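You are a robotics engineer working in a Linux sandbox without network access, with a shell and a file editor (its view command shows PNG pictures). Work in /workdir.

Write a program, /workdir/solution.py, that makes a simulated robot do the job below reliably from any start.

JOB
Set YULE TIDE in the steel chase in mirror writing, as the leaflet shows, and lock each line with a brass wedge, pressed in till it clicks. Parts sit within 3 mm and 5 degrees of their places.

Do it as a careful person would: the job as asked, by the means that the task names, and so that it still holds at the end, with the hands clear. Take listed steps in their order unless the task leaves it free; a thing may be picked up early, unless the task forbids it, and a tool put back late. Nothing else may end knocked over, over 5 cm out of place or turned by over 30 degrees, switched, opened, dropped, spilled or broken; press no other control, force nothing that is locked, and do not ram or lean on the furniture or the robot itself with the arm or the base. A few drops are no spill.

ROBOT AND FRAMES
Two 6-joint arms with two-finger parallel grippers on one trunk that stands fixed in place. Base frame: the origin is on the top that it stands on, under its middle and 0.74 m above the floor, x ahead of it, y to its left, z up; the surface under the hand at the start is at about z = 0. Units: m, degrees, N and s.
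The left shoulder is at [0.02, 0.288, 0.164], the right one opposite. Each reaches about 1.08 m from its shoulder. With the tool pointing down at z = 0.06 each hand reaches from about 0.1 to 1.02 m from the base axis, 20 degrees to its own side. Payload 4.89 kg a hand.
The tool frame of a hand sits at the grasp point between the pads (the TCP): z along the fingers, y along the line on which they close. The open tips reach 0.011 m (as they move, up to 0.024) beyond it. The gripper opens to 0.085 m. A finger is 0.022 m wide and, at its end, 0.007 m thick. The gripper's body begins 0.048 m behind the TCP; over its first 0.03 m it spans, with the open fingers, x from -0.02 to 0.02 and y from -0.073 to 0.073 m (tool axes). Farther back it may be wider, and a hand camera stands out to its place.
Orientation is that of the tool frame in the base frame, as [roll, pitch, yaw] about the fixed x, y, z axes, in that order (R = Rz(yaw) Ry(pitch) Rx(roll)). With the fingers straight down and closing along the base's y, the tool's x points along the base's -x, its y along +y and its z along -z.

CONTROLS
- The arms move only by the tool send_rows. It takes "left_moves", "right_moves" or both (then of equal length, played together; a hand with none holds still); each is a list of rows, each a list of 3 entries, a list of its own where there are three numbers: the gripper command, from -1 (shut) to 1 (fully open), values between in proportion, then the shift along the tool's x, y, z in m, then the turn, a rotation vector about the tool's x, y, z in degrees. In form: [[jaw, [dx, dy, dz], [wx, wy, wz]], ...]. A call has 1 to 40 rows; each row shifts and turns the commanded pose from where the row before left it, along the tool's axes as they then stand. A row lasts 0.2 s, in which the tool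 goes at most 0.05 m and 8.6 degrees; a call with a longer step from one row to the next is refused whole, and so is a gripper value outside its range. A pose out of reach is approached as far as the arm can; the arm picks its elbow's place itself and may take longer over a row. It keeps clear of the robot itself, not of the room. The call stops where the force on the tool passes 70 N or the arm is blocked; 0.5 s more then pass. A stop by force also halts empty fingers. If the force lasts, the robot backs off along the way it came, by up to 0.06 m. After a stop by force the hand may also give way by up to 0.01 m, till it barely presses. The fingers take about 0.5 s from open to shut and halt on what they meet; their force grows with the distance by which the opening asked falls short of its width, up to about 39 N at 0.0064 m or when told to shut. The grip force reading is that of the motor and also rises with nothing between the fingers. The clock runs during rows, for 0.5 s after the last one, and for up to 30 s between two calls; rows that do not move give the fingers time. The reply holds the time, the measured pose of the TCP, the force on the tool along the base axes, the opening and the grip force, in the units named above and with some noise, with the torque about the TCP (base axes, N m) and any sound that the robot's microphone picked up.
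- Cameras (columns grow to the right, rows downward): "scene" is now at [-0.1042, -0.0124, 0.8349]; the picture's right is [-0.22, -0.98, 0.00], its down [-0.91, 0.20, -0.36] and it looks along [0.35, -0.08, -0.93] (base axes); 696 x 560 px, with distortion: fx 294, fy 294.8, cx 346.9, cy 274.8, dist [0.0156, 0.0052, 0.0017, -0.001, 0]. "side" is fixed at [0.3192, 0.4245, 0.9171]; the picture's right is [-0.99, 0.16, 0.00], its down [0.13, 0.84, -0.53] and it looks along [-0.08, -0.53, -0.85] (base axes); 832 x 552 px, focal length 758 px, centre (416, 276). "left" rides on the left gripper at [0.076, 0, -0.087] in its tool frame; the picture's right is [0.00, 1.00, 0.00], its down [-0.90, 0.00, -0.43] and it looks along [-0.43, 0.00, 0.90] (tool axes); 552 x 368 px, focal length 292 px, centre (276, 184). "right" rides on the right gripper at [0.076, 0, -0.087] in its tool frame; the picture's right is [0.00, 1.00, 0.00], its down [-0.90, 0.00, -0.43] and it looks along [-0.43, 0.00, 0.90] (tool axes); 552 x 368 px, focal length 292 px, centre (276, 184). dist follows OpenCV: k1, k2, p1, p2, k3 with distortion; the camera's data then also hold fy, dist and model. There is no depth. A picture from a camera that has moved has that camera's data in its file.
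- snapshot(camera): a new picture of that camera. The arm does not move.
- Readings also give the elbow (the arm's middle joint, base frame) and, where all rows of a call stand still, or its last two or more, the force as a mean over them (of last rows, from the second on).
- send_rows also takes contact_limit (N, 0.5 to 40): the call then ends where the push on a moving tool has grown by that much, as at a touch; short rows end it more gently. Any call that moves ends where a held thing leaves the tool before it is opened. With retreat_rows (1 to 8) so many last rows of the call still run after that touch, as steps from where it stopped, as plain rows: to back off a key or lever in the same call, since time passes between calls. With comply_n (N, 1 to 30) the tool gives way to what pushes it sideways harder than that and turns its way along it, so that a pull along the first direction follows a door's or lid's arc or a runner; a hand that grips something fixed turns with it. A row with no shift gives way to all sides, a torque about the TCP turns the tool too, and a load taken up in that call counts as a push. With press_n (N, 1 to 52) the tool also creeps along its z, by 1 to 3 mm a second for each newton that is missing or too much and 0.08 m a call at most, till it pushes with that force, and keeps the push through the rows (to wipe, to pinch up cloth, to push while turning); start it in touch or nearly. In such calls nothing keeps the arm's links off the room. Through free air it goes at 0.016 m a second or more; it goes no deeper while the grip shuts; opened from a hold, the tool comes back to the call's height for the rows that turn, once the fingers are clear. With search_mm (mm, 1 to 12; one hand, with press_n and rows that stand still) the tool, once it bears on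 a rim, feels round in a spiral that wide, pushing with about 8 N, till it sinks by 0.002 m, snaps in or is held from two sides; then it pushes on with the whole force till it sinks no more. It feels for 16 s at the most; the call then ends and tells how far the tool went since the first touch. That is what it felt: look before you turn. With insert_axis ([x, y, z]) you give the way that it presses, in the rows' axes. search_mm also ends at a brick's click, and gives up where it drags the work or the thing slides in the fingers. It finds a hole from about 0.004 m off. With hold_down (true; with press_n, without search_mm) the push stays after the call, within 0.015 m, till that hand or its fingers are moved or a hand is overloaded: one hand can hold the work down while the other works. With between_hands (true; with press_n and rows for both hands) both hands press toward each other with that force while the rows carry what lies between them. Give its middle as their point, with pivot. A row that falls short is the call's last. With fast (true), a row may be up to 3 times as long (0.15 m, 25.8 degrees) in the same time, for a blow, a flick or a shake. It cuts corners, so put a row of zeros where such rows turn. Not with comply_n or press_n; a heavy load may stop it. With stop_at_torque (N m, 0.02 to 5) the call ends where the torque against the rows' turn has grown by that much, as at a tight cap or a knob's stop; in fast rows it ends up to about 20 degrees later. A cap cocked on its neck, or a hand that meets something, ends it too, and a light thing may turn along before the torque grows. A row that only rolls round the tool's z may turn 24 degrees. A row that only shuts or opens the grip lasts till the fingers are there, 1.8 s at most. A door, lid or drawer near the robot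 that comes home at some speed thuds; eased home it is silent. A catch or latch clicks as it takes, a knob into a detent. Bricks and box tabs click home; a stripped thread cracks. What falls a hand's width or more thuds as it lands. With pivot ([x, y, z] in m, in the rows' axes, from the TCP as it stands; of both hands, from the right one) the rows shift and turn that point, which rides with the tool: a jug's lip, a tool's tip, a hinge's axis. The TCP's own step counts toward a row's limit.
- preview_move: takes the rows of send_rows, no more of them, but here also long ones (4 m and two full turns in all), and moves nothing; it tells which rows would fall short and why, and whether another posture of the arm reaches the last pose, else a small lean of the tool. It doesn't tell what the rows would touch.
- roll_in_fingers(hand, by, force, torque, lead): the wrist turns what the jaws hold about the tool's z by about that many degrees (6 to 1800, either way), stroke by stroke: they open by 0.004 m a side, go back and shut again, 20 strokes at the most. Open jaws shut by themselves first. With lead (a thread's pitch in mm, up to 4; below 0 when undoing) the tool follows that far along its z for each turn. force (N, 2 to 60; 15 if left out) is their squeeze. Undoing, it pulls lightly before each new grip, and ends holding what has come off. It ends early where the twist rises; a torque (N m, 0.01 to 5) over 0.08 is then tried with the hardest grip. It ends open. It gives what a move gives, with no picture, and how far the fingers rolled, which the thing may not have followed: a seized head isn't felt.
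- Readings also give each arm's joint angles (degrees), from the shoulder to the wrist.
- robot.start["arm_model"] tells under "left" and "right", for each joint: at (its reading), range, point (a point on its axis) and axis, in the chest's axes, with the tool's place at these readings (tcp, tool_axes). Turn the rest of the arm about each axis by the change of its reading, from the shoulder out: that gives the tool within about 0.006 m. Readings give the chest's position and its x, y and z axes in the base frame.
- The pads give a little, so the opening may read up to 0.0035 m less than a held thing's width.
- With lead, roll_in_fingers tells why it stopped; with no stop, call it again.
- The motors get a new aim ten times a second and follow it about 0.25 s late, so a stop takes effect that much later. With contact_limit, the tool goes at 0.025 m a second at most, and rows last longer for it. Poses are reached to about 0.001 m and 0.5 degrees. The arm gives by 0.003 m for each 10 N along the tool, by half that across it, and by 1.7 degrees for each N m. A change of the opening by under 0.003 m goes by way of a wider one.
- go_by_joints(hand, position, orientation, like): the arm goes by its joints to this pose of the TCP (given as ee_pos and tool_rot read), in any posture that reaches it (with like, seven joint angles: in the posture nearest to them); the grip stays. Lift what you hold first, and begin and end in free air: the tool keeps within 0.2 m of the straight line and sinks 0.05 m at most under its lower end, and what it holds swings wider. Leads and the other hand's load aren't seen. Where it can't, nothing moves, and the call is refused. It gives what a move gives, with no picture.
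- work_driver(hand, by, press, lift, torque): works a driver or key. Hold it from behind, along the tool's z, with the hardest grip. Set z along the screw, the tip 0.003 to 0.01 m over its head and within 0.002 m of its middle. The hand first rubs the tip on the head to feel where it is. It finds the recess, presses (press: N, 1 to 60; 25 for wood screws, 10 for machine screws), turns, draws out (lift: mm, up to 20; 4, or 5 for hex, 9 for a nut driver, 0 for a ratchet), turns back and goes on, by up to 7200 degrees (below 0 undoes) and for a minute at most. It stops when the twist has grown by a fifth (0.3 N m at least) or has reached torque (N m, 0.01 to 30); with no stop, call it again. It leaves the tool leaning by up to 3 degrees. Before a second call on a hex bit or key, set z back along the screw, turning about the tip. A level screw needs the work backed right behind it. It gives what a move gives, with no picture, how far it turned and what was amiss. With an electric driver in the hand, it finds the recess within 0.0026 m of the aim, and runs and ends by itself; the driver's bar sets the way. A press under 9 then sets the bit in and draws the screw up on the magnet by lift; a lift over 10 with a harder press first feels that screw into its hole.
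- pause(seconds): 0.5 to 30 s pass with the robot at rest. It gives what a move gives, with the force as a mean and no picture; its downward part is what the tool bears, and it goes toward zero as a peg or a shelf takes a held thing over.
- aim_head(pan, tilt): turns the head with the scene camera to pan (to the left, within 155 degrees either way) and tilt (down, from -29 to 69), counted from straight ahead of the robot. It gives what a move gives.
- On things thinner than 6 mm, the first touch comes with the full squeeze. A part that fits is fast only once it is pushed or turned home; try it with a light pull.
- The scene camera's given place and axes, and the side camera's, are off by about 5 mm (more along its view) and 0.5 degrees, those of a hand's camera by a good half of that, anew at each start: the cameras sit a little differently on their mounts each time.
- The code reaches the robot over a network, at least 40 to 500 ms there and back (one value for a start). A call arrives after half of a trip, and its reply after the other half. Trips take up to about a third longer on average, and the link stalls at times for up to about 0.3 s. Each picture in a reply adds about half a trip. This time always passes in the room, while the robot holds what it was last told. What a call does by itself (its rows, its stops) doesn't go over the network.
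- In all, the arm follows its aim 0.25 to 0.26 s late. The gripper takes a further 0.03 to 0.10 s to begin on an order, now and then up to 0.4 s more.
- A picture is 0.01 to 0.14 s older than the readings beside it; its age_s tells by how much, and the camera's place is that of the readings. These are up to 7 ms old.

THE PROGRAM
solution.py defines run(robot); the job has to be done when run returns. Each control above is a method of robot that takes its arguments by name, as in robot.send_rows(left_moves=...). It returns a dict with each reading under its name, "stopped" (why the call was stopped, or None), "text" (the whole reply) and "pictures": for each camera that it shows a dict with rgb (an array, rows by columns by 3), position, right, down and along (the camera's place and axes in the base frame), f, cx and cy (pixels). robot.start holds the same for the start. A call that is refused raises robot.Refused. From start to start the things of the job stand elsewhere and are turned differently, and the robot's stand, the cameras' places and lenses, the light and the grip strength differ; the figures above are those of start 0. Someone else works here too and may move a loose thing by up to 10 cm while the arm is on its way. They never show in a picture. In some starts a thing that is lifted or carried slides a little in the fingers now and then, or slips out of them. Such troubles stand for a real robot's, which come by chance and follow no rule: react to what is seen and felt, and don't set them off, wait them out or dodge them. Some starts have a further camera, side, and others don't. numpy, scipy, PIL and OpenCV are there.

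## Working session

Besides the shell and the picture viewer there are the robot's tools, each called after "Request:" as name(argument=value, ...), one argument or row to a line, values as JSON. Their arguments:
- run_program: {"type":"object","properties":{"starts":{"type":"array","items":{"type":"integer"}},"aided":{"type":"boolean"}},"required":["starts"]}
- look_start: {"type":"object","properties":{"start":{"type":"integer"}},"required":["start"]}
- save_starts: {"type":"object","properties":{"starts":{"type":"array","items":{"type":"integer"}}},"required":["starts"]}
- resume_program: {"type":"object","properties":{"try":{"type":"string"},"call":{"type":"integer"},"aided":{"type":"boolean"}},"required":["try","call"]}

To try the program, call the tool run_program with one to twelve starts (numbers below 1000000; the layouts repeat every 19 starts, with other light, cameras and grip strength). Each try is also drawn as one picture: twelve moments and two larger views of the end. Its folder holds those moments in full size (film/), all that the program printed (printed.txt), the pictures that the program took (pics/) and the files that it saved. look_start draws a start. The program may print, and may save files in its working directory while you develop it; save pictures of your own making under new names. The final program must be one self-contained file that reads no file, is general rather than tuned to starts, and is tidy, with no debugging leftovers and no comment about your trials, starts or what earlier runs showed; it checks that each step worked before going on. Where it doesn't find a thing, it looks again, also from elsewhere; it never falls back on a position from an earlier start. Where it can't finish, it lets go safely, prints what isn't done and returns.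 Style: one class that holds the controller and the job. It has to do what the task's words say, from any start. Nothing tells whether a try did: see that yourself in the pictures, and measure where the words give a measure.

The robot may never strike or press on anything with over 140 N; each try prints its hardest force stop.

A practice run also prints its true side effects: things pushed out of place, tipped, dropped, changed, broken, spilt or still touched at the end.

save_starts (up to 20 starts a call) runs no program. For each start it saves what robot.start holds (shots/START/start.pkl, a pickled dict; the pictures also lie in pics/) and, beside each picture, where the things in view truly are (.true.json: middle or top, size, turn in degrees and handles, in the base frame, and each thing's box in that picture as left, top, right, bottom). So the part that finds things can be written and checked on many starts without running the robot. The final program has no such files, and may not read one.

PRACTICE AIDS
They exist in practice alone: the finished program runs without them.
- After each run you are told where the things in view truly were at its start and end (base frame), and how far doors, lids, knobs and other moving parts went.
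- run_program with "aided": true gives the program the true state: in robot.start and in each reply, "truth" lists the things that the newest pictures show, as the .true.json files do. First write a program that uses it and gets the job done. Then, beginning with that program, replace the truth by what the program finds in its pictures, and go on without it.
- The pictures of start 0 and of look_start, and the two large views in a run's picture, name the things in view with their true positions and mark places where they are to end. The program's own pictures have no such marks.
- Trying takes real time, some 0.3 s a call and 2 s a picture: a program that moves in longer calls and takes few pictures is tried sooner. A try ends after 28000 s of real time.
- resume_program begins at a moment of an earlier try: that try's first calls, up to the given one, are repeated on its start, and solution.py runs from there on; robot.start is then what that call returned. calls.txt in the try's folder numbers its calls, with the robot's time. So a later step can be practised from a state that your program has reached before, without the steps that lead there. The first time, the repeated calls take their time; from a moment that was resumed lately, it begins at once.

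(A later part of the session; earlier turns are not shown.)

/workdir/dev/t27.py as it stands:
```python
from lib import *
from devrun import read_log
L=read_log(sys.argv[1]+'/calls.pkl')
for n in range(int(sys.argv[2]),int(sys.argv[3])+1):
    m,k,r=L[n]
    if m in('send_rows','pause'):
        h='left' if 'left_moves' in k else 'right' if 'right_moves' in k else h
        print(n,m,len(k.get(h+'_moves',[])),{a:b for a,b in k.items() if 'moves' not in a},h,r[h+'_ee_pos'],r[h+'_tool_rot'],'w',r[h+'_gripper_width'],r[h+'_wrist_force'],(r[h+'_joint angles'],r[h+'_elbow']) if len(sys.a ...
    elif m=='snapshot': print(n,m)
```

Request:
run_program(
  starts=[4,18,23,26,28,29,31,33,34,36,37,39],
  aided=true,
)

```text
start 4: the program ran to its end; ended at 1294 s after 767 calls; force stops 0; side effects: none; picture: runs/018_start4/film.png
truly, at the start (base frame, m): letter y block middle [0.244, 0.228, 0.021], turned -108.0 degrees; letter u block middle [0.161, -0.123, 0.021], turned -63.0 degrees; letter l block middle [0.116, -0.017, 0.021], turned -22.0 degrees; letter e block middle [0.374, 0.089, 0.021], turned -25.0 degrees; letter t block middle [0.094, -0.201, 0.012], turned 5.0 degrees; letter i block middle [0.107, 0.041, 0.018], turned 104.0 degrees; letter d block middle [0.422, 0.28, 0.019], turned 65.0 degrees; letter e block middle [0.356, 0.177, 0.021], turned -120.0 degrees; brass wedge middle [0.106, -0.105, 0.01], turned 3.0 degrees; brass wedge middle [0.325, -0.304, 0.008], turned -90.0 degrees; type leaflet middle [0.525, 0.005, 0.133], turned -90.0 degrees; red t-shirt middle [0.35, 0.429, 0.039]; white shirt tray middle [0.355, 0.425, 0.025], turned -90.0 degrees; letter v block middle [0.35, -0.225, 0.021], turned -85.0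 degrees; letter f block middle [0.27, -0.145, 0.021], turned -87.0 degrees; letter p block middle [0.18, 0.155, 0.021], turned -96.0 degrees
truly, at the end (base frame, m): letter y block middle [0.253, -0.045, 0.024], turned -90.0 degrees; letter u block middle [0.254, -0.013, 0.024], turned -90.0 degrees; letter l block middle [0.253, 0.014, 0.024], turned -90.0 degrees; letter e block middle [0.185, 0.035, 0.024], turned -90.0 degrees; letter t block middle [0.185, -0.041, 0.024], turned -90.0 degrees; letter i block middle [0.186, -0.02, 0.024], turned 90.0 degrees; letter d block middle [0.186, 0.004, 0.024], turned -90.0 degrees; letter e block middle [0.253, 0.04, 0.024], turned -90.0 degrees; brass wedge middle [0.253, 0.062, 0.022], turned 90.0 degrees; brass wedge middle [0.185, 0.057, 0.022], turned -90.0 degrees; red t-shirt middle [0.35, 0.429, 0.039]; blue t-shirt middle [0.359, -0.41, 0.038]; white shirt tray middle [0.355, 0.425, 0.025], turned -90.0 degrees; grey shirt tray middle [0.355, -0.416, 0.025], turned -90.0 degrees; letter v block middle [0.35, -0.225, 0.021], turned -85.0 degrees; letter f block middle [0.27, -0.145, 0.021], turned -87.0 degrees
Both lines are set and locked.
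calls 767 clock 1293.6 real 1304 cpu 70

start 18: the program ran to its end; ended at 1866 s after 1241 calls; force stops 0; side effects: none; picture: runs/018_start18/film.png
truly, at the start (base frame, m): letter y block middle [0.434, -0.072, 0.021], turned 117.0 degrees; letter u block middle [0.094, -0.284, 0.012], turned 12.0 degrees; letter l block middle [0.135, 0.121, 0.012], turned -118.0 degrees; letter e block middle [0.403, -0.181, 0.021], turned 176.0 degrees; letter t block middle [0.211, -0.398, 0.018], turned -66.0 degrees; letter i block middle [0.255, 0.121, 0.021], turned -59.0 degrees; letter d block middle [0.309, 0.033, 0.021], turned 176.0 degrees; letter e block middle [0.414, 0.175, 0.021], turned -141.0 degrees; brass wedge middle [0.21, -0.296, 0.019], turned 27.0 degrees; brass wedge middle [0.131, -0.105, 0.01], turned -89.0 degrees; type leaflet middle [0.575, -0.095, 0.133], turned -90.0 degrees; blue t-shirt middle [0.409, -0.509, 0.038]; grey shirt tray middle [0.405, -0.515, 0.025], turned -90.0 degrees; type project board middle [0.315, -0.095, 0.005], turned -90.0 degrees; steel type chase middle [0.27, -0.095, 0.016], turned -90.0 degrees; letter p block middle [0.23, 0.055, 0.021], turned -96.0 degrees
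truly, at the end (base frame, m): letter y block middle [0.302, -0.145, 0.024], turned -90.0 degrees; letter u block middle [0.302, -0.114, 0.024], turned -90.0 degrees; letter l block middle [0.302, -0.086, 0.024], turned -90.0 degrees; letter e block middle [0.302, -0.061, 0.024], turned -90.0 degrees; letter t block middle [0.233, -0.142, 0.024], turned -90.0 degrees; letter i block middle [0.234, -0.12, 0.024], turned 90.0 degrees; letter d block middle [0.233, -0.096, 0.024], turned -90.0 degrees; letter e block middle [0.234, -0.065, 0.024], turned -90.0 degrees; brass wedge middle [0.234, -0.043, 0.022], turned 90.0 degrees; brass wedge middle [0.302, -0.038, 0.022], turned 90.0 degrees; red t-shirt middle [0.4, 0.329, 0.039]; blue t-shirt middle [0.409, -0.509, 0.038]; white shirt tray middle [0.405, 0.325, 0.025], turned -90.0 degrees; grey shirt tray middle [0.405, -0.515, 0.025], turned -90.0 degrees; letter v block middle [0.4, -0.325, 0.021], turned -85.0 degrees; letter f block middle [0.32, -0.245, 0.021], turned -87.0 degrees
Setback: the wedge slipped out of the fingers.
Both lines are set and locked.
calls 1241 clock 1865.8 real 1805 cpu 163

start 23: the program ran to its end; ended at 1421 s after 932 calls; force stops 0; side effects: none; picture: runs/018_start23/film.png
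truly, at the start (base frame, m): letter y block middle [0.244, 0.228, 0.021], turned -108.0 degrees; letter u block middle [0.161, -0.123, 0.021], turned -63.0 degrees; letter l block middle [0.116, -0.017, 0.021], turned -22.0 degrees; letter e block middle [0.374, 0.089, 0.021], turned -25.0 degrees; letter t block middle [0.094, -0.201, 0.012], turned 5.0 degrees; letter i block middle [0.107, 0.041, 0.018], turned 104.0 degrees; letter d block middle [0.422, 0.28, 0.019], turned 65.0 degrees; letter e block middle [0.356, 0.177, 0.021], turned -120.0 degrees; brass wedge middle [0.106, -0.105, 0.01], turned 3.0 degrees; brass wedge middle [0.325, -0.304, 0.008], turned -90.0 degrees; type leaflet middle [0.525, 0.005, 0.133], turned -90.0 degrees; letter v block middle [0.35, -0.225, 0.021], turned -85.0 degrees; red t-shirt middle [0.35, 0.429, 0.039]; white shirt tray middle [0.355, 0.425, 0.025], turned -90.0 degrees; letter f block middle [0.27, -0.145, 0.021], turned -87.0 degrees; blue t-shirt middle [0.359, -0.41, 0.038]
truly, at the end (base frame, m): letter y block middle [0.254, -0.045, 0.024], turned -90.0 degrees; letter u block middle [0.254, -0.014, 0.024], turned -90.0 degrees; letter l block middle [0.254, 0.014, 0.024], turned -90.0 degrees; letter e block middle [0.254, 0.039, 0.024], turned -90.0 degrees; letter t block middle [0.186, -0.041, 0.024], turned -90.0 degrees; letter i block middle [0.186, -0.02, 0.024], turned 90.0 degrees; letter d block middle [0.186, 0.004, 0.024], turned -90.0 degrees; letter e block middle [0.186, 0.034, 0.024], turned -90.0 degrees; brass wedge middle [0.254, 0.062, 0.022], turned 91.0 degrees; brass wedge middle [0.186, 0.057, 0.022], turned 90.0 degrees; red t-shirt middle [0.35, 0.429, 0.039]; blue t-shirt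 middle [0.359, -0.41, 0.038]; white shirt tray middle [0.355, 0.425, 0.025], turned -90.0 degrees; grey shirt tray middle [0.355, -0.416, 0.025], turned -90.0 degrees; letter v block middle [0.35, -0.225, 0.021], turned -85.0 degrees; letter f block middle [0.27, -0.145, 0.021], turned -87.0 degrees
Setback: the fingers missed the E.
Both lines are set and locked.
calls 932 clock 1420.5 real 1464 cpu 99

start 26: the program ran to its end; ended at 1365 s after 790 calls; force stops 0; side effects: none; picture: runs/018_start26/film.png
truly, at the start (base frame, m): letter y block middle [0.268, 0.208, 0.021], turned 87.0 degrees; letter u block middle [0.275, -0.369, 0.012], turned 157.0 degrees; letter l block middle [0.203, 0.029, 0.018], turned -48.0 degrees; letter e block middle [0.496, 0.025, 0.021], turned -170.0 degrees; letter t block middle [0.189, 0.162, 0.015], turned 138.0 degrees; letter i block middle [0.332, 0.214, 0.021], turned 95.0 degrees; letter d block middle [0.424, 0.184, 0.021], turned 2.0 degrees; letter e block middle [0.188, 0.262, 0.014], turned -143.0 degrees; brass wedge middle [0.352, -0.258, 0.019], turned 55.0 degrees; brass wedge middle [0.184, -0.1, 0.01], turned 164.0 degrees; type leaflet middle [0.633, -0.007, 0.133], turned -90.0 degrees; letter v block middle [0.45, -0.225, 0.021], turned -85.0 degrees; red t-shirt middle [0.45, 0.429, 0.039]; letter f block middle [0.37, -0.145, 0.021], turned -87.0 degrees; white shirt tray middle [0.455, 0.425, 0.025], turned -90.0 degrees; type project board middle [0.365, 0.005, 0.005], turned -90.0 degrees
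truly, at the end (base frame, m): letter y block middle [0.354, -0.045, 0.024], turned -90.0 degrees; letter u block middle [0.354, -0.013, 0.024], turned -90.0 degrees; letter l block middle [0.354, 0.014, 0.024], turned -90.0 degrees; letter e block middle [0.354, 0.04, 0.024], turned -90.0 degrees; letter t block middle [0.286, -0.041, 0.024], turned -90.0 degrees; letter i block middle [0.286, -0.02, 0.024], turned 90.0 degrees; letter d block middle [0.286, 0.004, 0.024], turned -90.0 degrees; letter e block middle [0.286, 0.035, 0.024], turned -90.0 degrees; brass wedge middle [0.286, 0.057, 0.022], turned 90.0 degrees; brass wedge middle [0.354, 0.062, 0.022], turned 90.0 degrees; blue t-shirt middle [0.459, -0.41, 0.038]; red t-shirt middle [0.45, 0.429, 0.039]; letter v block middle [0.45, -0.225, 0.021], turned -85.0 degrees; grey shirt tray middle [0.455, -0.415, 0.025], turned -90.0 degrees; white shirt tray middle [0.455, 0.425, 0.025], turned -90.0 degrees; letter f block middle [0.37, -0.145, 0.021], turned -87.0 degrees
Both lines are set and locked.
calls 790 clock 1364.6 real 1340 cpu 84

start 28: the program ran to its end; ended at 1403 s after 897 calls; force stops 0; side effects: none; picture: runs/018_start28/film.png
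truly, at the start (base frame, m): letter y block middle [0.434, -0.028, 0.021], turned 16.0 degrees; letter u block middle [0.41, -0.14, 0.021], turned -134.0 degrees; letter l block middle [0.153, -0.016, 0.018], turned -110.0 degrees; letter e block middle [0.415, -0.195, 0.021], turned -95.0 degrees; letter t block middle [0.142, -0.174, 0.012], turned -21.0 degrees; letter i block middle [0.151, 0.213, 0.012], turned 13.0 degrees; letter d block middle [0.432, 0.12, 0.021], turned 85.0 degrees; letter e block middle [0.167, 0.122, 0.021], turned -167.0 degrees; brass wedge middle [0.159, -0.267, 0.017], turned -60.0 degrees; brass wedge middle [0.309, -0.352, 0.008], turned 90.0 degrees; type leaflet middle [0.578, -0.033, 0.133], turned -90.0 degrees; blue t-shirt middle [0.409, -0.46, 0.038]; grey shirt tray middle [0.405, -0.466, 0.025], turned -90.0 degrees; letter v block middle [0.4, -0.275, 0.021], turned -85.0 degrees; type project board middle [0.315, -0.045, 0.005], turned -90.0 degrees; red t-shirt middle [0.4, 0.379, 0.039]
truly, at the end (base frame, m): letter y block middle [0.304, -0.095, 0.024], turned -90.0 degrees; letter u block middle [0.304, -0.063, 0.024], turned -90.0 degrees; letter l block middle [0.303, -0.036, 0.024], turned -90.0 degrees; letter e block middle [0.304, -0.01, 0.024], turned -90.0 degrees; letter t block middle [0.235, -0.091, 0.024], turned -90.0 degrees; letter i block middle [0.236, -0.069, 0.024], turned -90.0 degrees; letter d block middle [0.235, -0.046, 0.024], turned -90.0 degrees; letter e block middle [0.236, -0.014, 0.024], turned -90.0 degrees; brass wedge middle [0.236, 0.008, 0.022], turned -90.0 degrees; brass wedge middle [0.304, 0.013, 0.022], turned -90.0 degrees; red t-shirt middle [0.4, 0.379, 0.039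]; blue t-shirt middle [0.409, -0.46, 0.038]; grey shirt tray middle [0.405, -0.466, 0.025], turned -90.0 degrees; white shirt tray middle [0.405, 0.375, 0.025], turned -90.0 degrees; letter v block middle [0.4, -0.275, 0.021], turned -85.0 degrees; letter f block middle [0.32, -0.195, 0.021], turned -87.0 degrees
Setback: the wedge slipped out of the fingers.
Both lines are set and locked.
calls 897 clock 1402.2 real 1409 cpu 107

start 29: the program ran to its end; ended at 1125 s after 731 calls; force stops 0; side effects: none; picture: runs/018_start29/film.png
truly, at the start (base frame, m): letter y block middle [0.202, 0.142, 0.017], turned -34.0 degrees; letter u block middle [0.237, -0.254, 0.021], turned 111.0 degrees; letter l block middle [0.453, 0.15, 0.021], turned 19.0 degrees; letter e block middle [0.314, -0.2, 0.021], turned 164.0 degrees; letter t block middle [0.184, -0.019, 0.012], turned 50.0 degrees; letter i block middle [0.445, 0.254, 0.021], turned 156.0 degrees; letter d block middle [0.334, 0.256, 0.021], turned 177.0 degrees; letter e block middle [0.365, 0.193, 0.021], turned 92.0 degrees; brass wedge middle [0.488, -0.015, 0.019], turned -160.0 degrees; brass wedge middle [0.16, -0.304, 0.01], turned 89.0 degrees; type leaflet middle [0.625, 0.005, 0.133], turned -90.0 degrees; red t-shirt middle [0.45, 0.429, 0.039]; white shirt tray middle [0.455, 0.425, 0.025], turned -90.0 degrees; letter v block middle [0.45, -0.225, 0.021], turned -85.0 degrees; letter f block middle [0.37, -0.145, 0.021], turned -87.0 degrees; type project board middle [0.365, 0.005, 0.005], turned -90.0 degrees
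truly, at the end (base frame, m): letter y block middle [0.354, -0.045, 0.024], turned -90.0 degrees; letter u block middle [0.355, -0.013, 0.024], turned -90.0 degrees; letter l block middle [0.354, 0.015, 0.024], turned -90.0 degrees; letter e block middle [0.354, 0.041, 0.024], turned -90.0 degrees; letter t block middle [0.286, -0.041, 0.024], turned -90.0 degrees; letter i block middle [0.286, -0.019, 0.024], turned -90.0 degrees; letter d block middle [0.286, 0.004, 0.024], turned -90.0 degrees; letter e block middle [0.286, 0.036, 0.024], turned -90.0 degrees; brass wedge middle [0.286, 0.058, 0.022], turned 90.0 degrees; brass wedge middle [0.354, 0.063, 0.022], turned 90.0 degrees; red t-shirt middle [0.45, 0.429, 0.039]; blue t-shirt middle [0.459, -0.409, 0.038]; white shirt tray middle [0.455, 0.425, 0.025], turned -90.0 degrees; grey shirt tray middle [0.455, -0.415, 0.025], turned -90.0 degrees; letter v block middle [0.45, -0.225, 0.021], turned -85.0 degrees; letter f block middle [0.37, -0.145, 0.021], turned -87.0 degrees
Both lines are set and locked.
calls 731 clock 1124.6 real 1166 cpu 48

start 31: the program ran to its end; ended at 945 s after 686 calls; force stops 0; side effects: none; picture: runs/018_start31/film.png
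truly, at the start (base frame, m): letter y block middle [0.437, 0.086, 0.021], turned 77.0 degrees; letter u block middle [0.306, -0.268, 0.021], turned 118.0 degrees; letter l block middle [0.178, 0.276, 0.021], turned -37.0 degrees; letter e block middle [0.372, -0.281, 0.021], turned -92.0 degrees; letter t block middle [0.112, -0.085, 0.012], turned -69.0 degrees; letter i block middle [0.14, 0.049, 0.012], turned -43.0 degrees; letter d block middle [0.451, 0.282, 0.021], turned -139.0 degrees; letter e block middle [0.375, 0.279, 0.021], turned -168.0 degrees; brass wedge middle [0.33, 0.129, 0.019], turned 116.0 degrees; brass wedge middle [0.432, -0.076, 0.019], turned -94.0 degrees; type leaflet middle [0.575, 0.005, 0.133], turned -90.0 degrees; red t-shirt middle [0.4, 0.429, 0.039]; white shirt tray middle [0.405, 0.425, 0.025], turned -90.0 degrees; type project board middle [0.315, 0.005, 0.005], turned -90.0 degrees; letter v block middle [0.4, -0.225, 0.021], turned -85.0 degrees; letter f block middle [0.32, -0.145, 0.021], turned -87.0 degrees
truly, at the end (base frame, m): letter y block middle [0.304, -0.045, 0.024], turned -90.0 degrees; letter u block middle [0.304, -0.013, 0.024], turned -90.0 degrees; letter l block middle [0.304, 0.014, 0.024], turned -90.0 degrees; letter e block middle [0.304, 0.04, 0.024], turned -90.0 degrees; letter t block middle [0.236, -0.041, 0.024], turned -90.0 degrees; letter i block middle [0.236, -0.02, 0.024], turned -90.0 degrees; letter d block middle [0.236, 0.004, 0.024], turned -90.0 degrees; letter e block middle [0.236, 0.035, 0.024], turned -90.0 degrees; brass wedge middle [0.304, 0.062, 0.022], turned -90.0 degrees; brass wedge middle [0.236, 0.057, 0.022], turned -90.0 degrees; red t-shirt middle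 [0.4, 0.429, 0.039]; blue t-shirt middle [0.409, -0.41, 0.038]; white shirt tray middle [0.405, 0.425, 0.025], turned -90.0 degrees; grey shirt tray middle [0.405, -0.415, 0.025], turned -90.0 degrees; letter v block middle [0.4, -0.225, 0.021], turned -85.0 degrees; letter f block middle [0.32, -0.145, 0.021], turned -87.0 degrees
Both lines are set and locked.
calls 686 clock 944.9 real 1042 cpu 52

start 33: the program ran to its end; ended at 1354 s after 914 calls; force stops 0; side effects: none; picture: runs/018_start33/film.png
truly, at the start (base frame, m): letter y block middle [0.349, 0.172, 0.021], turned 20.0 degrees; letter u block middle [0.152, -0.204, 0.012], turned -132.0 degrees; letter l block middle [0.41, 0.145, 0.021], turned -126.0 degrees; letter e block middle [0.467, -0.088, 0.021], turned 108.0 degrees; letter t block middle [0.479, 0.094, 0.021], turned 110.0 degrees; letter i block middle [0.343, 0.291, 0.021], turned 171.0 degrees; letter d block middle [0.274, 0.267, 0.021], turned 179.0 degrees; letter e block middle [0.22, 0.148, 0.021], turned 99.0 degrees; brass wedge middle [0.247, -0.233, 0.019], turned -53.0 degrees; brass wedge middle [0.223, -0.14, 0.019], turned -19.0 degrees; type leaflet middle [0.625, 0.005, 0.133], turned -90.0 degrees; red t-shirt middle [0.45, 0.429, 0.039]; white shirt tray middle [0.455, 0.425, 0.025], turned -90.0 degrees; letter v block middle [0.45, -0.225, 0.021], turned -85.0 degrees; letter f block middle [0.37, -0.145, 0.021], turned -87.0 degrees; type project board middle [0.365, 0.005, 0.005], turned -90.0 degrees
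truly, at the end (base frame, m): letter y block middle [0.353, -0.045, 0.024], turned -90.0 degrees; letter u block middle [0.353, -0.013, 0.024], turned -90.0 degrees; letter l block middle [0.353, 0.014, 0.024], turned -90.0 degrees; letter e block middle [0.354, 0.04, 0.024], turned -90.0 degrees; letter t block middle [0.285, -0.041, 0.024], turned -90.0 degrees; letter i block middle [0.285, -0.02, 0.024], turned -90.0 degrees; letter d block middle [0.285, 0.004, 0.024], turned -90.0 degrees; letter e block middle [0.286, 0.035, 0.024], turned -90.0 degrees; brass wedge middle [0.286, 0.057, 0.022], turned -90.0 degrees; brass wedge middle [0.354, 0.062, 0.022], turned -90.0 degrees; red t-shirt middle [0.45, 0.429, 0.039]; blue t-shirt middle [0.459, -0.41, 0.038]; white shirt tray middle [0.455, 0.425, 0.025], turned -90.0 degrees; grey shirt tray middle [0.455, -0.415, 0.025], turned -90.0 degrees; letter v block middle [0.45, -0.225, 0.021], turned -85.0 degrees; letter f block middle [0.37, -0.145, 0.021], turned -87.0 degrees
Setback: the Y slipped out of the fingers.
Setback: the Y slipped out of the fingers.
Both lines are set and locked.
calls 914 clock 1353.6 real 1399 cpu 88

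start 34: the program ran to its end; ended at 1086 s after 652 calls; force stops 0; side effects: none; picture: runs/018_start34/film.png
truly, at the start (base frame, m): letter y block middle [0.24, 0.277, 0.021], turned -171.0 degrees; letter u block middle [0.437, -0.06, 0.021], turned -92.0 degrees; letter l block middle [0.489, 0.281, 0.021], turned 71.0 degrees; letter e block middle [0.355, -0.212, 0.021], turned 135.0 degrees; letter t block middle [0.276, -0.231, 0.021], turned 2.0 degrees; letter i block middle [0.369, 0.228, 0.021], turned -62.0 degrees; letter d block middle [0.202, 0.002, 0.017], turned 179.0 degrees; letter e block middle [0.24, 0.219, 0.021], turned 73.0 degrees; brass wedge middle [0.247, -0.288, 0.019], turned 91.0 degrees; brass wedge middle [0.431, 0.004, 0.019], turned 144.0 degrees; red t-shirt middle [0.45, 0.429, 0.039]; white shirt tray middle [0.455, 0.425, 0.025], turned -90.0 degrees; type leaflet middle [0.625, 0.005, 0.133], turned -90.0 degrees; letter v block middle [0.45, -0.225, 0.021], turned -85.0 degrees; letter f block middle [0.37, -0.145, 0.021], turned -87.0 degrees; blue t-shirt middle [0.459, -0.41, 0.038]
truly, at the end (base frame, m): letter y block middle [0.354, -0.045, 0.024], turned -90.0 degrees; letter u block middle [0.354, -0.013, 0.024], turned -90.0 degrees; letter l block middle [0.354, 0.014, 0.024], turned -90.0 degrees; letter e block middle [0.354, 0.04, 0.024], turned -90.0 degrees; letter t block middle [0.286, -0.041, 0.024], turned -90.0 degrees; letter i block middle [0.286, -0.02, 0.024], turned 90.0 degrees; letter d block middle [0.286, 0.004, 0.024], turned -90.0 degrees; letter e block middle [0.286, 0.035, 0.024], turned -90.0 degrees; brass wedge middle [0.354, 0.062, 0.022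], turned 90.0 degrees; brass wedge middle [0.286, 0.057, 0.022], turned -90.0 degrees; blue t-shirt middle [0.459, -0.41, 0.038]; red t-shirt middle [0.45, 0.429, 0.039]; grey shirt tray middle [0.455, -0.415, 0.025], turned -90.0 degrees; white shirt tray middle [0.455, 0.425, 0.025], turned -90.0 degrees; letter v block middle [0.45, -0.225, 0.021], turned -85.0 degrees; letter p block middle [0.28, 0.155, 0.021], turned -96.0 degrees
Both lines are set and locked.
calls 652 clock 1085.7 real 1129 cpu 45

start 36: the program ran to its end; ended at 925 s after 652 calls; force stops 0; side effects: none; picture: runs/018_start36/film.png
truly, at the start (base frame, m): letter y block middle [0.115, 0.159, 0.012], turned -25.0 degrees; letter u block middle [0.198, -0.304, 0.021], turned 68.0 degrees; letter l block middle [0.078, 0.071, 0.012], turned -137.0 degrees; letter e block middle [0.335, -0.328, 0.021], turned 141.0 degrees; letter t block middle [0.431, 0.04, 0.021], turned 62.0 degrees; letter i block middle [0.287, 0.215, 0.021], turned 57.0 degrees; letter d block middle [0.385, -0.033, 0.021], turned 158.0 degrees; letter e block middle [0.387, 0.17, 0.021], turned 131.0 degrees; brass wedge middle [0.448, -0.134, 0.019], turned 163.0 degrees; brass wedge middle [0.237, -0.192, 0.019], turned 13.0 degrees; type leaflet middle [0.575, -0.045, 0.133], turned -90.0 degrees; letter v block middle [0.4, -0.275, 0.021], turned -85.0 degrees; letter f block middle [0.32, -0.195, 0.021], turned -87.0 degrees; red t-shirt middle [0.4, 0.379, 0.039]; blue t-shirt middle [0.409, -0.46, 0.038]; white shirt tray middle [0.405, 0.375, 0.025], turned -90.0 degrees
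truly, at the end (base frame, m): letter y block middle [0.303, -0.095, 0.024], turned -90.0 degrees; letter u block middle [0.303, -0.063, 0.024], turned -90.0 degrees; letter l block middle [0.303, -0.036, 0.024], turned -90.0 degrees; letter e block middle [0.235, -0.015, 0.024], turned -90.0 degrees; letter t block middle [0.236, -0.091, 0.024], turned -90.0 degrees; letter i block middle [0.235, -0.07, 0.024], turned 90.0 degrees; letter d block middle [0.235, -0.046, 0.024], turned -90.0 degrees; letter e block middle [0.303, -0.01, 0.024], turned -90.0 degrees; brass wedge middle [0.303, 0.013, 0.022], turned 90.0 degrees; brass wedge middle [0.235, 0.007, 0.022], turned -90.0 degrees; red t-shirt middle [0.4, 0.379, 0.039]; blue t-shirt middle [0.409, -0.46, 0.038]; white shirt tray middle [0.405, 0.375, 0.025], turned -90.0 degrees; grey shirt tray middle [0.405, -0.465, 0.025], turned -90.0 degrees; letter v block middle [0.4, -0.275, 0.021], turned -85.0 degrees; letter f block middle [0.32, -0.195, 0.021], turned -87.0 degrees
Both lines are set and locked.
calls 652 clock 925.3 real 1009 cpu 41

start 37: the program ran to its end; ended at 1408 s after 985 calls; force stops 0; side effects: none; picture: runs/018_start37/film.png
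truly, at the start (base frame, m): letter y block middle [0.434, -0.072, 0.021], turned 117.0 degrees; letter u block middle [0.094, -0.284, 0.012], turned 12.0 degrees; letter l block middle [0.135, 0.121, 0.012], turned -118.0 degrees; letter e block middle [0.403, -0.181, 0.021], turned 176.0 degrees; letter t block middle [0.211, -0.398, 0.018], turned -66.0 degrees; letter i block middle [0.255, 0.121, 0.021], turned -59.0 degrees; letter d block middle [0.309, 0.033, 0.021], turned 176.0 degrees; letter e block middle [0.414, 0.175, 0.021], turned -141.0 degrees; brass wedge middle [0.21, -0.296, 0.019], turned 27.0 degrees; brass wedge middle [0.131, -0.105, 0.01], turned -89.0 degrees; type leaflet middle [0.575, -0.095, 0.133], turned -90.0 degrees; type project board middle [0.315, -0.095, 0.005], turned -90.0 degrees; steel type chase middle [0.27, -0.095, 0.016], turned -90.0 degrees; letter f block middle [0.32, -0.245, 0.021], turned -87.0 degrees; letter p block middle [0.23, 0.055, 0.021], turned -96.0 degrees; blue t-shirt middle [0.409, -0.509, 0.038]
truly, at the end (base frame, m): letter y block middle [0.305, -0.145, 0.024], turned -90.0 degrees; letter u block middle [0.304, -0.113, 0.024], turned -90.0 degrees; letter l block middle [0.305, -0.086, 0.024], turned -90.0 degrees; letter e block middle [0.304, -0.06, 0.024], turned -90.0 degrees; letter t block middle [0.236, -0.141, 0.024], turned -90.0 degrees; letter i block middle [0.236, -0.12, 0.024], turned 90.0 degrees; letter d block middle [0.237, -0.096, 0.024], turned -90.0 degrees; letter e block middle [0.236, -0.065, 0.024], turned -90.0 degrees; brass wedge middle [0.236, -0.043, 0.022], turned 90.0 degrees; brass wedge middle [0.304, -0.038, 0.022], turned 90.0 degrees; red t-shirt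 middle [0.4, 0.329, 0.039]; blue t-shirt middle [0.409, -0.509, 0.038]; white shirt tray middle [0.405, 0.325, 0.025], turned -90.0 degrees; grey shirt tray middle [0.405, -0.515, 0.025], turned -90.0 degrees; letter v block middle [0.4, -0.325, 0.021], turned -85.0 degrees; letter f block middle [0.32, -0.245, 0.021], turned -87.0 degrees
Both lines are set and locked.
calls 985 clock 1408.3 real 1493 cpu 141

start 39: the program ran to its end; ended at 844 s after 595 calls; force stops 0; side effects: none; picture: runs/018_start39/film.png
truly, at the start (base frame, m): letter y block middle [0.443, 0.052, 0.021], turned 94.0 degrees; letter u block middle [0.127, -0.086, 0.012], turned -178.0 degrees; letter l block middle [0.225, 0.346, 0.021], turned 142.0 degrees; letter e block middle [0.29, -0.022, 0.021], turned 1.0 degrees; letter t block middle [0.152, 0.007, 0.012], turned 41.0 degrees; letter i block middle [0.328, 0.215, 0.021], turned -91.0 degrees; letter d block middle [0.184, 0.192, 0.012], turned 112.0 degrees; letter e block middle [0.464, 0.145, 0.021], turned -115.0 degrees; brass wedge middle [0.282, -0.131, 0.019], turned 91.0 degrees; brass wedge middle [0.2, 0.078, 0.015], turned -120.0 degrees; type leaflet middle [0.625, 0.105, 0.133], turned -90.0 degrees; red t-shirt middle [0.45, 0.529, 0.039]; letter f block middle [0.37, -0.045, 0.021], turned -87.0 degrees; letter v block middle [0.45, -0.125, 0.021], turned -85.0 degrees; white shirt tray middle [0.455, 0.525, 0.025], turned -90.0 degrees; type project board middle [0.365, 0.105, 0.005], turned -90.0 degrees
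truly, at the end (base frame, m): letter y block middle [0.354, 0.055, 0.024], turned -90.0 degrees; letter u block middle [0.354, 0.087, 0.024], turned -90.0 degrees; letter l block middle [0.354, 0.114, 0.024], turned -90.0 degrees; letter e block middle [0.286, 0.135, 0.024], turned -90.0 degrees; letter t block middle [0.286, 0.059, 0.024], turned -90.0 degrees; letter i block middle [0.286, 0.081, 0.024], turned -90.0 degrees; letter d block middle [0.286, 0.104, 0.024], turned -90.0 degrees; letter e block middle [0.354, 0.14, 0.024], turned -90.0 degrees; brass wedge middle [0.286, 0.157, 0.022], turned 90.0 degrees; brass wedge middle [0.354, 0.163, 0.022], turned 90.0 degrees; blue t-shirt middle [0.459, -0.31, 0.038]; grey shirt tray middle [0.455, -0.315, 0.025], turned -90.0 degrees; red t-shirt middle [0.45, 0.529, 0.039]; letter p block middle [0.28, 0.255, 0.021], turned -96.0 degrees; white shirt tray middle [0.455, 0.525, 0.025], turned -90.0 degrees; letter v block middle [0.45, -0.125, 0.021], turned -85.0 degrees
Both lines are set and locked.
calls 595 clock 843.9 real 955 cpu 37
```

View /workdir/runs/018_start18/film.png

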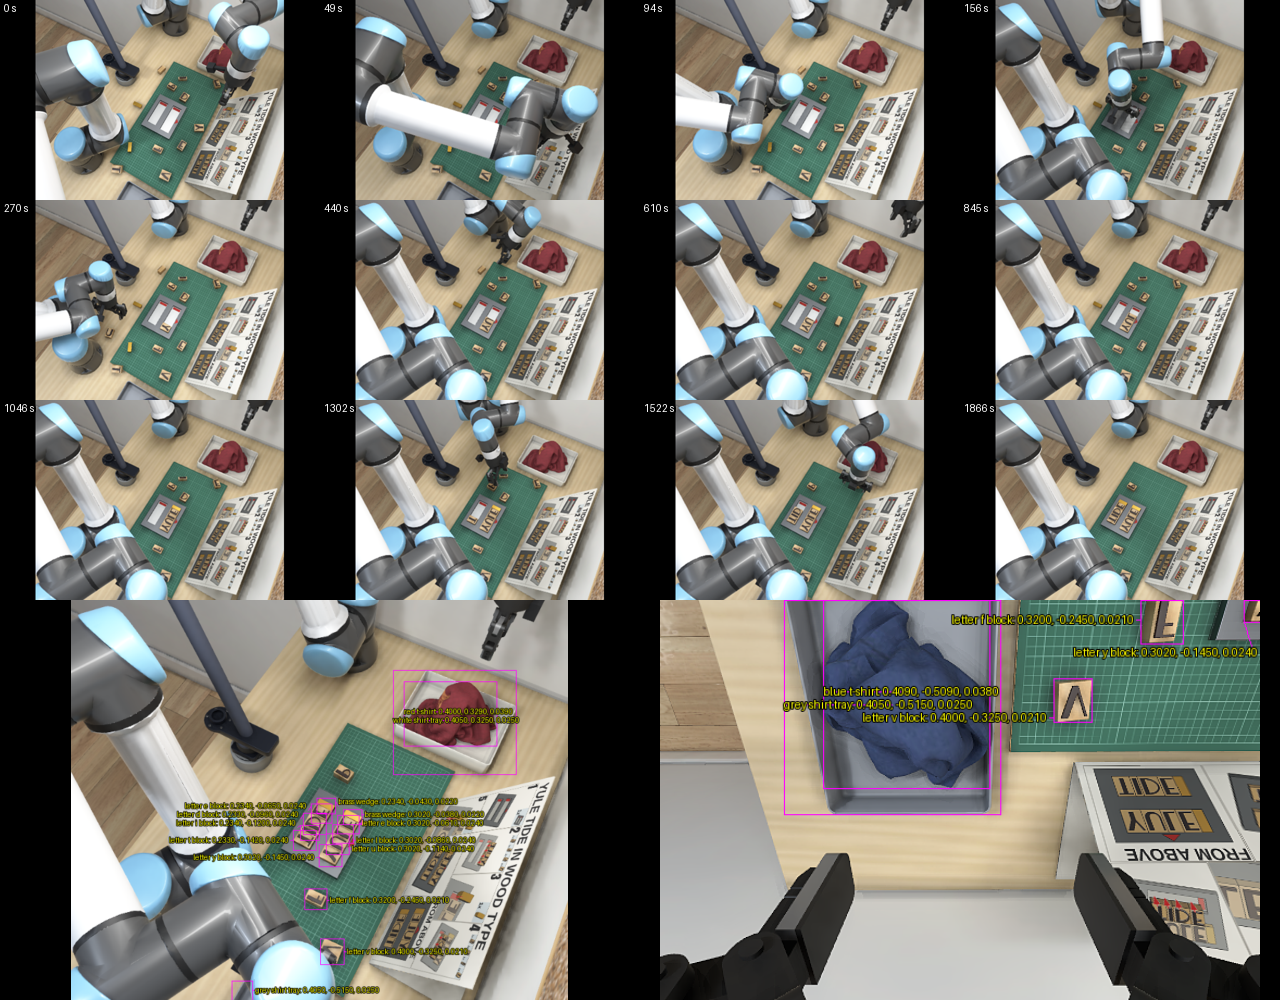

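```bash
cd /workdir; cp -r dev/parts dev/parts_018; cp dev/sol.py dev/sol_018.py; for s in 18 37; do echo == $s; grep -E "SURVEY|way |LAID|SETBACK|INSERT|preview|stopped:" runs/018_start$s/trace.txt | grep -v "sank and" | cut -c1-150 | head -70; done
```

```text
== 18
[134] SURVEY 1 cpu 25 chase [ 0.269  -0.0953] -90.04 V(399,-325 t0 q0.95) D(308,33 t0 q0.82) E(402,-182 t0 q0.87) F(319,-246 t0 q0.91) Y(433,-72 t0 q0
[142]   way Y right c3.2 SET lean0 ax1 sp14
[154] INSERT Y right clock 230
[187]   way U right c10.9 shift lean30 ax0 sp14
[206] LAID U [ 0.288 -0.33   0.02 ] t0 lean30
[215]   way U left c2.9 SET lean0 ax1 sp14
[229] INSERT U left clock 351
[286]   way L right^ c18.1 shift lean50 ax1 sp14
[297]   way L right^ c18.2 shift lean50 ax1 sp14
[297]   way L right^ c18.3 shift lean50 ax1 sp14
[297]   way L right^ c18.7 shift lean50 ax1 sp14
[297]   way L right^ c19.1 shift lean50 ax1 sp8
[298]   way L right^ c19.2 shift lean50 ax1 sp8
[298]   way L right^ c19.3 shift lean50 ax1 sp8
[298]   way L right^ c19.7 shift lean50 ax1 sp8
[298]   way L right c20.8 shift lean0 ax2 sp14
[323] LAID L [0.396 0.012 0.021] t90 lean0
[437] SURVEY 2 cpu 17 chase [ 0.2669 -0.0958] -90.11 V(399,-326 t0 q0.95) D(308,33 t0 q0.83) E(402,-182 t0 q0.83) F(319,-246 t0 q0.86) P(229,55 t0 q0.
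[453]   way L right c11.4 shift lean30 ax1 sp14
[471] LAID L [ 0.288 -0.33   0.02 ] t0 lean60
[480]   way L left c4.0 SET lean0 ax1 sp14
[494] INSERT L left clock 796
[529]   way E right c0.7 SET lean0 ax1 sp14
[543] INSERT E right clock 864
[578]   way wedge right c0.5 SET lean0 ax1 sp14
[590] INSERT wedge right clock 928
[633]   way T right c12.7 shift lean28 ax0 sp14
[650] LAID T [ 0.288 -0.348  0.02 ] t0 lean30
[659]   way T left^ c5.6 SET lean0 ax1 sp14
[678] INSERT T left clock 1074
[714]   way I right c1.4 SET lean0 ax1 sp14
[715]   way I right c1.6 SET lean0 ax1 sp14
[715]   way I right c1.7 SET lean0 ax1 sp14
[715]   way I right c1.8 SET lean0 ax1 sp14
[715]   way I right c2.4 SET lean0 ax1 sp8
[716]   way I right c2.6 SET lean0 ax1 sp8
[716]   way I right c2.7 SET lean0 ax1 sp8
[716]   way I right c2.8 SET lean0 ax1 sp8
[716]   way I right^ c4.4 SET lean0 ax1 sp14
[719]   way I right^ c4.5 SET lean0 ax1 sp14
[722]   way I right^ c4.6 SET lean0 ax1 sp14
[725]   way I right^ c4.7 SET lean0 ax1 sp14
[728]   way I right^ c5.4 SET lean0 ax1 sp8
[731]   way I right^ c5.5 SET lean0 ax1 sp8
[734]   way I right^ c5.6 SET lean0 ax1 sp8
[737]   way I right^ c5.7 SET lean0 ax1 sp8
[740]   way I left c11.5 shift lean20 ax1 sp14
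[760] LAID I [0.252 0.138 0.02 ] t0 lean20
[769]   way I right^ c4.5 SET lean0 ax1 sp14
[771]   way I right^ c4.6 SET lean0 ax1 sp14
[774]   way I right^ c4.7 SET lean0 ax1 sp14
[777]   way I right^ c4.7 SET lean0 ax1 sp14
[780]   way I right^ c5.5 SET lean0 ax1 sp8
[783]   way I right^ c5.6 SET lean0 ax1 sp8
[786]   way I right^ c5.7 SET lean0 ax1 sp8
[789]   way I right^ c5.7 SET lean0 ax1 sp8
[792]   way I left c11.5 shift lean20 ax1 sp14
[812] LAID I [0.252 0.138 0.02 ] t0 lean20
[821]   way I right^ c4.5 SET lean0 ax1 sp14
[823]   way I right^ c4.6 SET lean0 ax1 sp14
[826]   way I right^ c4.7 SET lean0 ax1 sp14
[829]   way I right^ c4.7 SET lean0 ax1 sp14
[832]   way I right^ c5.5 SET lean0 ax1 sp8
[835]   way I right^ c5.6 SET lean0 ax1 sp8
[838]   way I right^ c5.7 SET lean0 ax1 sp8
[841]   way I right^ c5.7 SET lean0 ax1 sp8
[844]   way I left c11.6 shift lean30 ax0 sp14
[866] LAID I [0.27  0.138 0.02 ] t0 lean30
[875]   way I right^ c4.5 SET lean0 ax1 sp14
[877]   way I right^ c4.6 SET lean0 ax1 sp14
== 37
[133] SURVEY 1 cpu 32 chase [ 0.2704 -0.0956] -89.85 V(401,-326 t0 q0.88) D(309,32 t0 q0.77) F(321,-246 t0 q0.85) Y(434,-72 t0 q0.82) E(404,-182 t0 q0
[141]   way Y right c2.6 SET lean0 ax1 sp14
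[153] INSERT Y right clock 227
[187]   way U right c11.0 shift lean30 ax0 sp14
[205] LAID U [ 0.288 -0.33   0.02 ] t0 lean30
[214]   way U right c2.1 SET lean0 ax1 sp14
[224] INSERT U right clock 335
[275]   way L right^ c17.9 shift lean50 ax1 sp14
[284]   way L right^ c18.1 shift lean50 ax1 sp14
[284]   way L right^ c18.1 shift lean50 ax1 sp14
[284]   way L right^ c18.5 shift lean50 ax1 sp14
[284]   way L right^ c18.9 shift lean50 ax1 sp8
[285]   way L right^ c19.1 shift lean50 ax1 sp8
[285]   way L right^ c19.1 shift lean50 ax1 sp8
[285]   way L right^ c19.5 shift lean50 ax1 sp8
[285]   way L right c20.8 shift lean0 ax2 sp14
[312] LAID L [0.414 0.012 0.021] t90 lean0
[337]   way L right c11.9 shift lean30 ax1 sp14
[355] LAID L [ 0.288 -0.33   0.02 ] t0 lean59
[364]   way L left c3.8 SET lean0 ax1 sp14
[378] INSERT L left clock 595
[409]   way E right c0.7 SET lean0 ax1 sp14
[423] INSERT E right clock 652
[454]   way wedge right c0.5 SET lean0 ax1 sp14
[466] INSERT wedge right clock 707
[509]   way T right c12.3 shift lean28 ax0 sp14
[528] LAID T [ 0.288 -0.348  0.02 ] t0 lean30
[537]   way T left c4.6 SET lean0 ax1 sp14
[551] INSERT T left clock 840
[552] preview: left hand would fall short: row 4 (row 4: the arm would meet the other arm; short by 0.003 m and 0.0 degrees; another posture of the ar
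[583]   way I right c1.4 SET lean0 ax1 sp14
[584]   way I right c1.6 SET lean0 ax1 sp14
[584]   way I right c1.7 SET lean0 ax1 sp14
[584]   way I right c1.7 SET lean0 ax1 sp14
[584]   way I right c2.4 SET lean0 ax1 sp8
[585]   way I right c2.6 SET lean0 ax1 sp8
[585]   way I right c2.7 SET lean0 ax1 sp8
[585]   way I right c2.7 SET lean0 ax1 sp8
[585]   way I right^ c4.4 SET lean0 ax1 sp14
[588]   way I right^ c4.5 SET lean0 ax1 sp14
[591]   way I right^ c4.6 SET lean0 ax1 sp14
[594]   way I right^ c4.7 SET lean0 ax1 sp14
[597]   way I right^ c5.4 SET lean0 ax1 sp8
[600]   way I right^ c5.5 SET lean0 ax1 sp8
[603]   way I right^ c5.6 SET lean0 ax1 sp8
[606]   way I right^ c5.7 SET lean0 ax1 sp8
[609]   way I left c11.5 shift lean20 ax1 sp14
[629] LAID I [0.252 0.138 0.02 ] t0 lean20
[638]   way I right^ c4.5 SET lean0 ax1 sp14
[640]   way I right^ c4.6 SET lean0 ax1 sp14
[643]   way I right^ c4.7 SET lean0 ax1 sp14
[646]   way I right^ c4.8 SET lean0 ax1 sp14
[649]   way I right^ c5.5 SET lean0 ax1 sp8
[652]   way I right^ c5.6 SET lean0 ax1 sp8
[655]   way I right^ c5.7 SET lean0 ax1 sp8
[658]   way I right^ c5.8 SET lean0 ax1 sp8
[661]   way I left c11.5 shift lean20 ax1 sp14
[680] LAID I [0.252 0.138 0.02 ] t0 lean20
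[689]   way I right^ c4.5 SET lean0 ax1 sp14
[691]   way I right^ c4.6 SET lean0 ax1 sp14
[694]   way I right^ c4.7 SET lean0 ax1 sp14
[697]   way I right^ c4.7 SET lean0 ax1 sp14
[700]   way I right^ c5.5 SET lean0 ax1 sp8
[703]   way I right^ c5.6 SET lean0 ax1 sp8
[706]   way I right^ c5.7 SET lean0 ax1 sp8
[709]   way I right^ c5.7 SET lean0 ax1 sp8
[712]   way I left c11.6 shift lean30 ax0 sp14
[734] LAID I [0.27  0.138 0.02 ] t0 lean30
[743]   way I right^ c4.5 SET lean0 ax1 sp14
[745]   way I right^ c4.6 SET lean0 ax1 sp14
```

```bash
cd /workdir/dev; python t27.py ../runs/018_start37 573 612 | cut -c1-130; grep -E "way |LAID|SETBACK|INSERT" ../runs/018_start37/trace.txt | grep -v "right^" | tail -22 | cut -c1-100; for s in 4 23 26 28 29 31 33 34 36 39; do echo $s ways $(grep -c " way " ../runs/018_start$s/trace.txt) laid $(grep -c LAID ../runs/018_start$s/trace.txt) surveys $(grep -c SURVEY ../runs/018_start$s/trace.txt) preview $(grep -c preview ../runs/018_start$s/trace.txt); done
```

```text
[584]   way I right c1.7 SET lean0 ax1 sp14
[584]   way I right c1.7 SET lean0 ax1 sp14
[584]   way I right c2.4 SET lean0 ax1 sp8
[585]   way I right c2.6 SET lean0 ax1 sp8
[585]   way I right c2.7 SET lean0 ax1 sp8
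[585]   way I right c2.7 SET lean0 ax1 sp8
[609]   way I left c11.5 shift lean20 ax1 sp14
[629] LAID I [0.252 0.138 0.02 ] t0 lean20
[661]   way I left c11.5 shift lean20 ax1 sp14
[680] LAID I [0.252 0.138 0.02 ] t0 lean20
[712]   way I left c11.6 shift lean30 ax0 sp14
[734] LAID I [0.27  0.138 0.02 ] t0 lean30
[766]   way I left c11.5 shift lean30 ax0 sp14
[786] LAID I [0.288 0.138 0.02 ] t0 lean30
[795]   way I left c1.9 SET lean0 ax1 sp14
[805] INSERT I left clock 1163
[836]   way D left c1.4 SET lean0 ax1 sp14
[848] INSERT D left clock 1222
[879]   way E left c1.8 SET lean0 ax1 sp14
[891] INSERT E left clock 1281
[923]   way wedge left^ c5.6 SET lean0 ax1 sp14
[942] INSERT wedge left clock 1350
4 ways 13 laid 3 surveys 1 preview 0
23 ways 15 laid 4 surveys 2 preview 2
26 ways 28 laid 4 surveys 1 preview 2
28 ways 16 laid 5 surveys 2 preview 0
29 ways 10 laid 0 surveys 2 preview 2
31 ways 14 laid 3 surveys 1 preview 0
33 ways 14 laid 2 surveys 3 preview 0
34 ways 11 laid 1 surveys 1 preview 0
36 ways 11 laid 1 surveys 1 preview 0
39 ways 10 laid 0 surveys 1 preview 0Traceback (most recent call last):
  File "/workdir/dev/t27.py", line 7, in <module>
    h='left' if 'left_moves' in k else 'right' if 'right_moves' in k else h
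                                                                          ^
NameError: name 'h' is not defined
```

```bash
cd /workdir; ls; ls dev dev/parts; wc -l dev/sol.py dev/parts/*.py; cat solution.py; cat dev/build.sh
```

```text
dev
pics
runs
shots
solution.py
start0
tmp
dev:
__pycache__
all.sh
base.py
build.sh
collect.py
data.py
devrun.py
e1.py
e2.py
e3.py
e4.py
e5.py
ed.py
geo.py
kin.py
lib.py
logged.py
m.py
mm.py
mont.py
old
parts
parts_014
parts_018
probe.py
rd.py
sol.py
sol_014.py
sol_018.py
stub.py
summ.py
t1.py
t10.py
t11.py
t12.py
t13.py
t14.py
t15.py
t16.py
t17.py
t18.py
t2.py
t20.py
t21.py
t22.py
t23.py
t24.py
t25.py
t26.py
t27.py
t28.py
t29.py
t3.py
t30.py
t31.py
t32.py
t33.py
t34.py
t35.py
t36.py
t37.py
t38.py
t39.py
t4.py
t40.py
t41.py
t42.py
t43.py
t44.py
t45.py
t46.py
t5.py
t6.py
t7.py
t8.py
t9.py
v1.py

dev/parts:
00_head.py
10_geometry.py
20_robot.py
30_shapes.py
40_vision.py
50_room.py
55_grasps.py
60_controller.py
  1471 dev/sol.py
    11 dev/parts/00_head.py
   112 dev/parts/10_geometry.py
    78 dev/parts/20_robot.py
   127 dev/parts/30_shapes.py
   266 dev/parts/40_vision.py
   176 dev/parts/50_room.py
    62 dev/parts/55_grasps.py
   639 dev/parts/60_controller.py
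  2942 total
import sys
sys.path.insert(0,'/workdir/dev')
import devrun
def run(robot): devrun.run(robot)
#!/bin/bash
cd /workdir/dev; cat parts/[0-9]*.py > sol.py; python -m py_compile sol.py && wc -l sol.py
```

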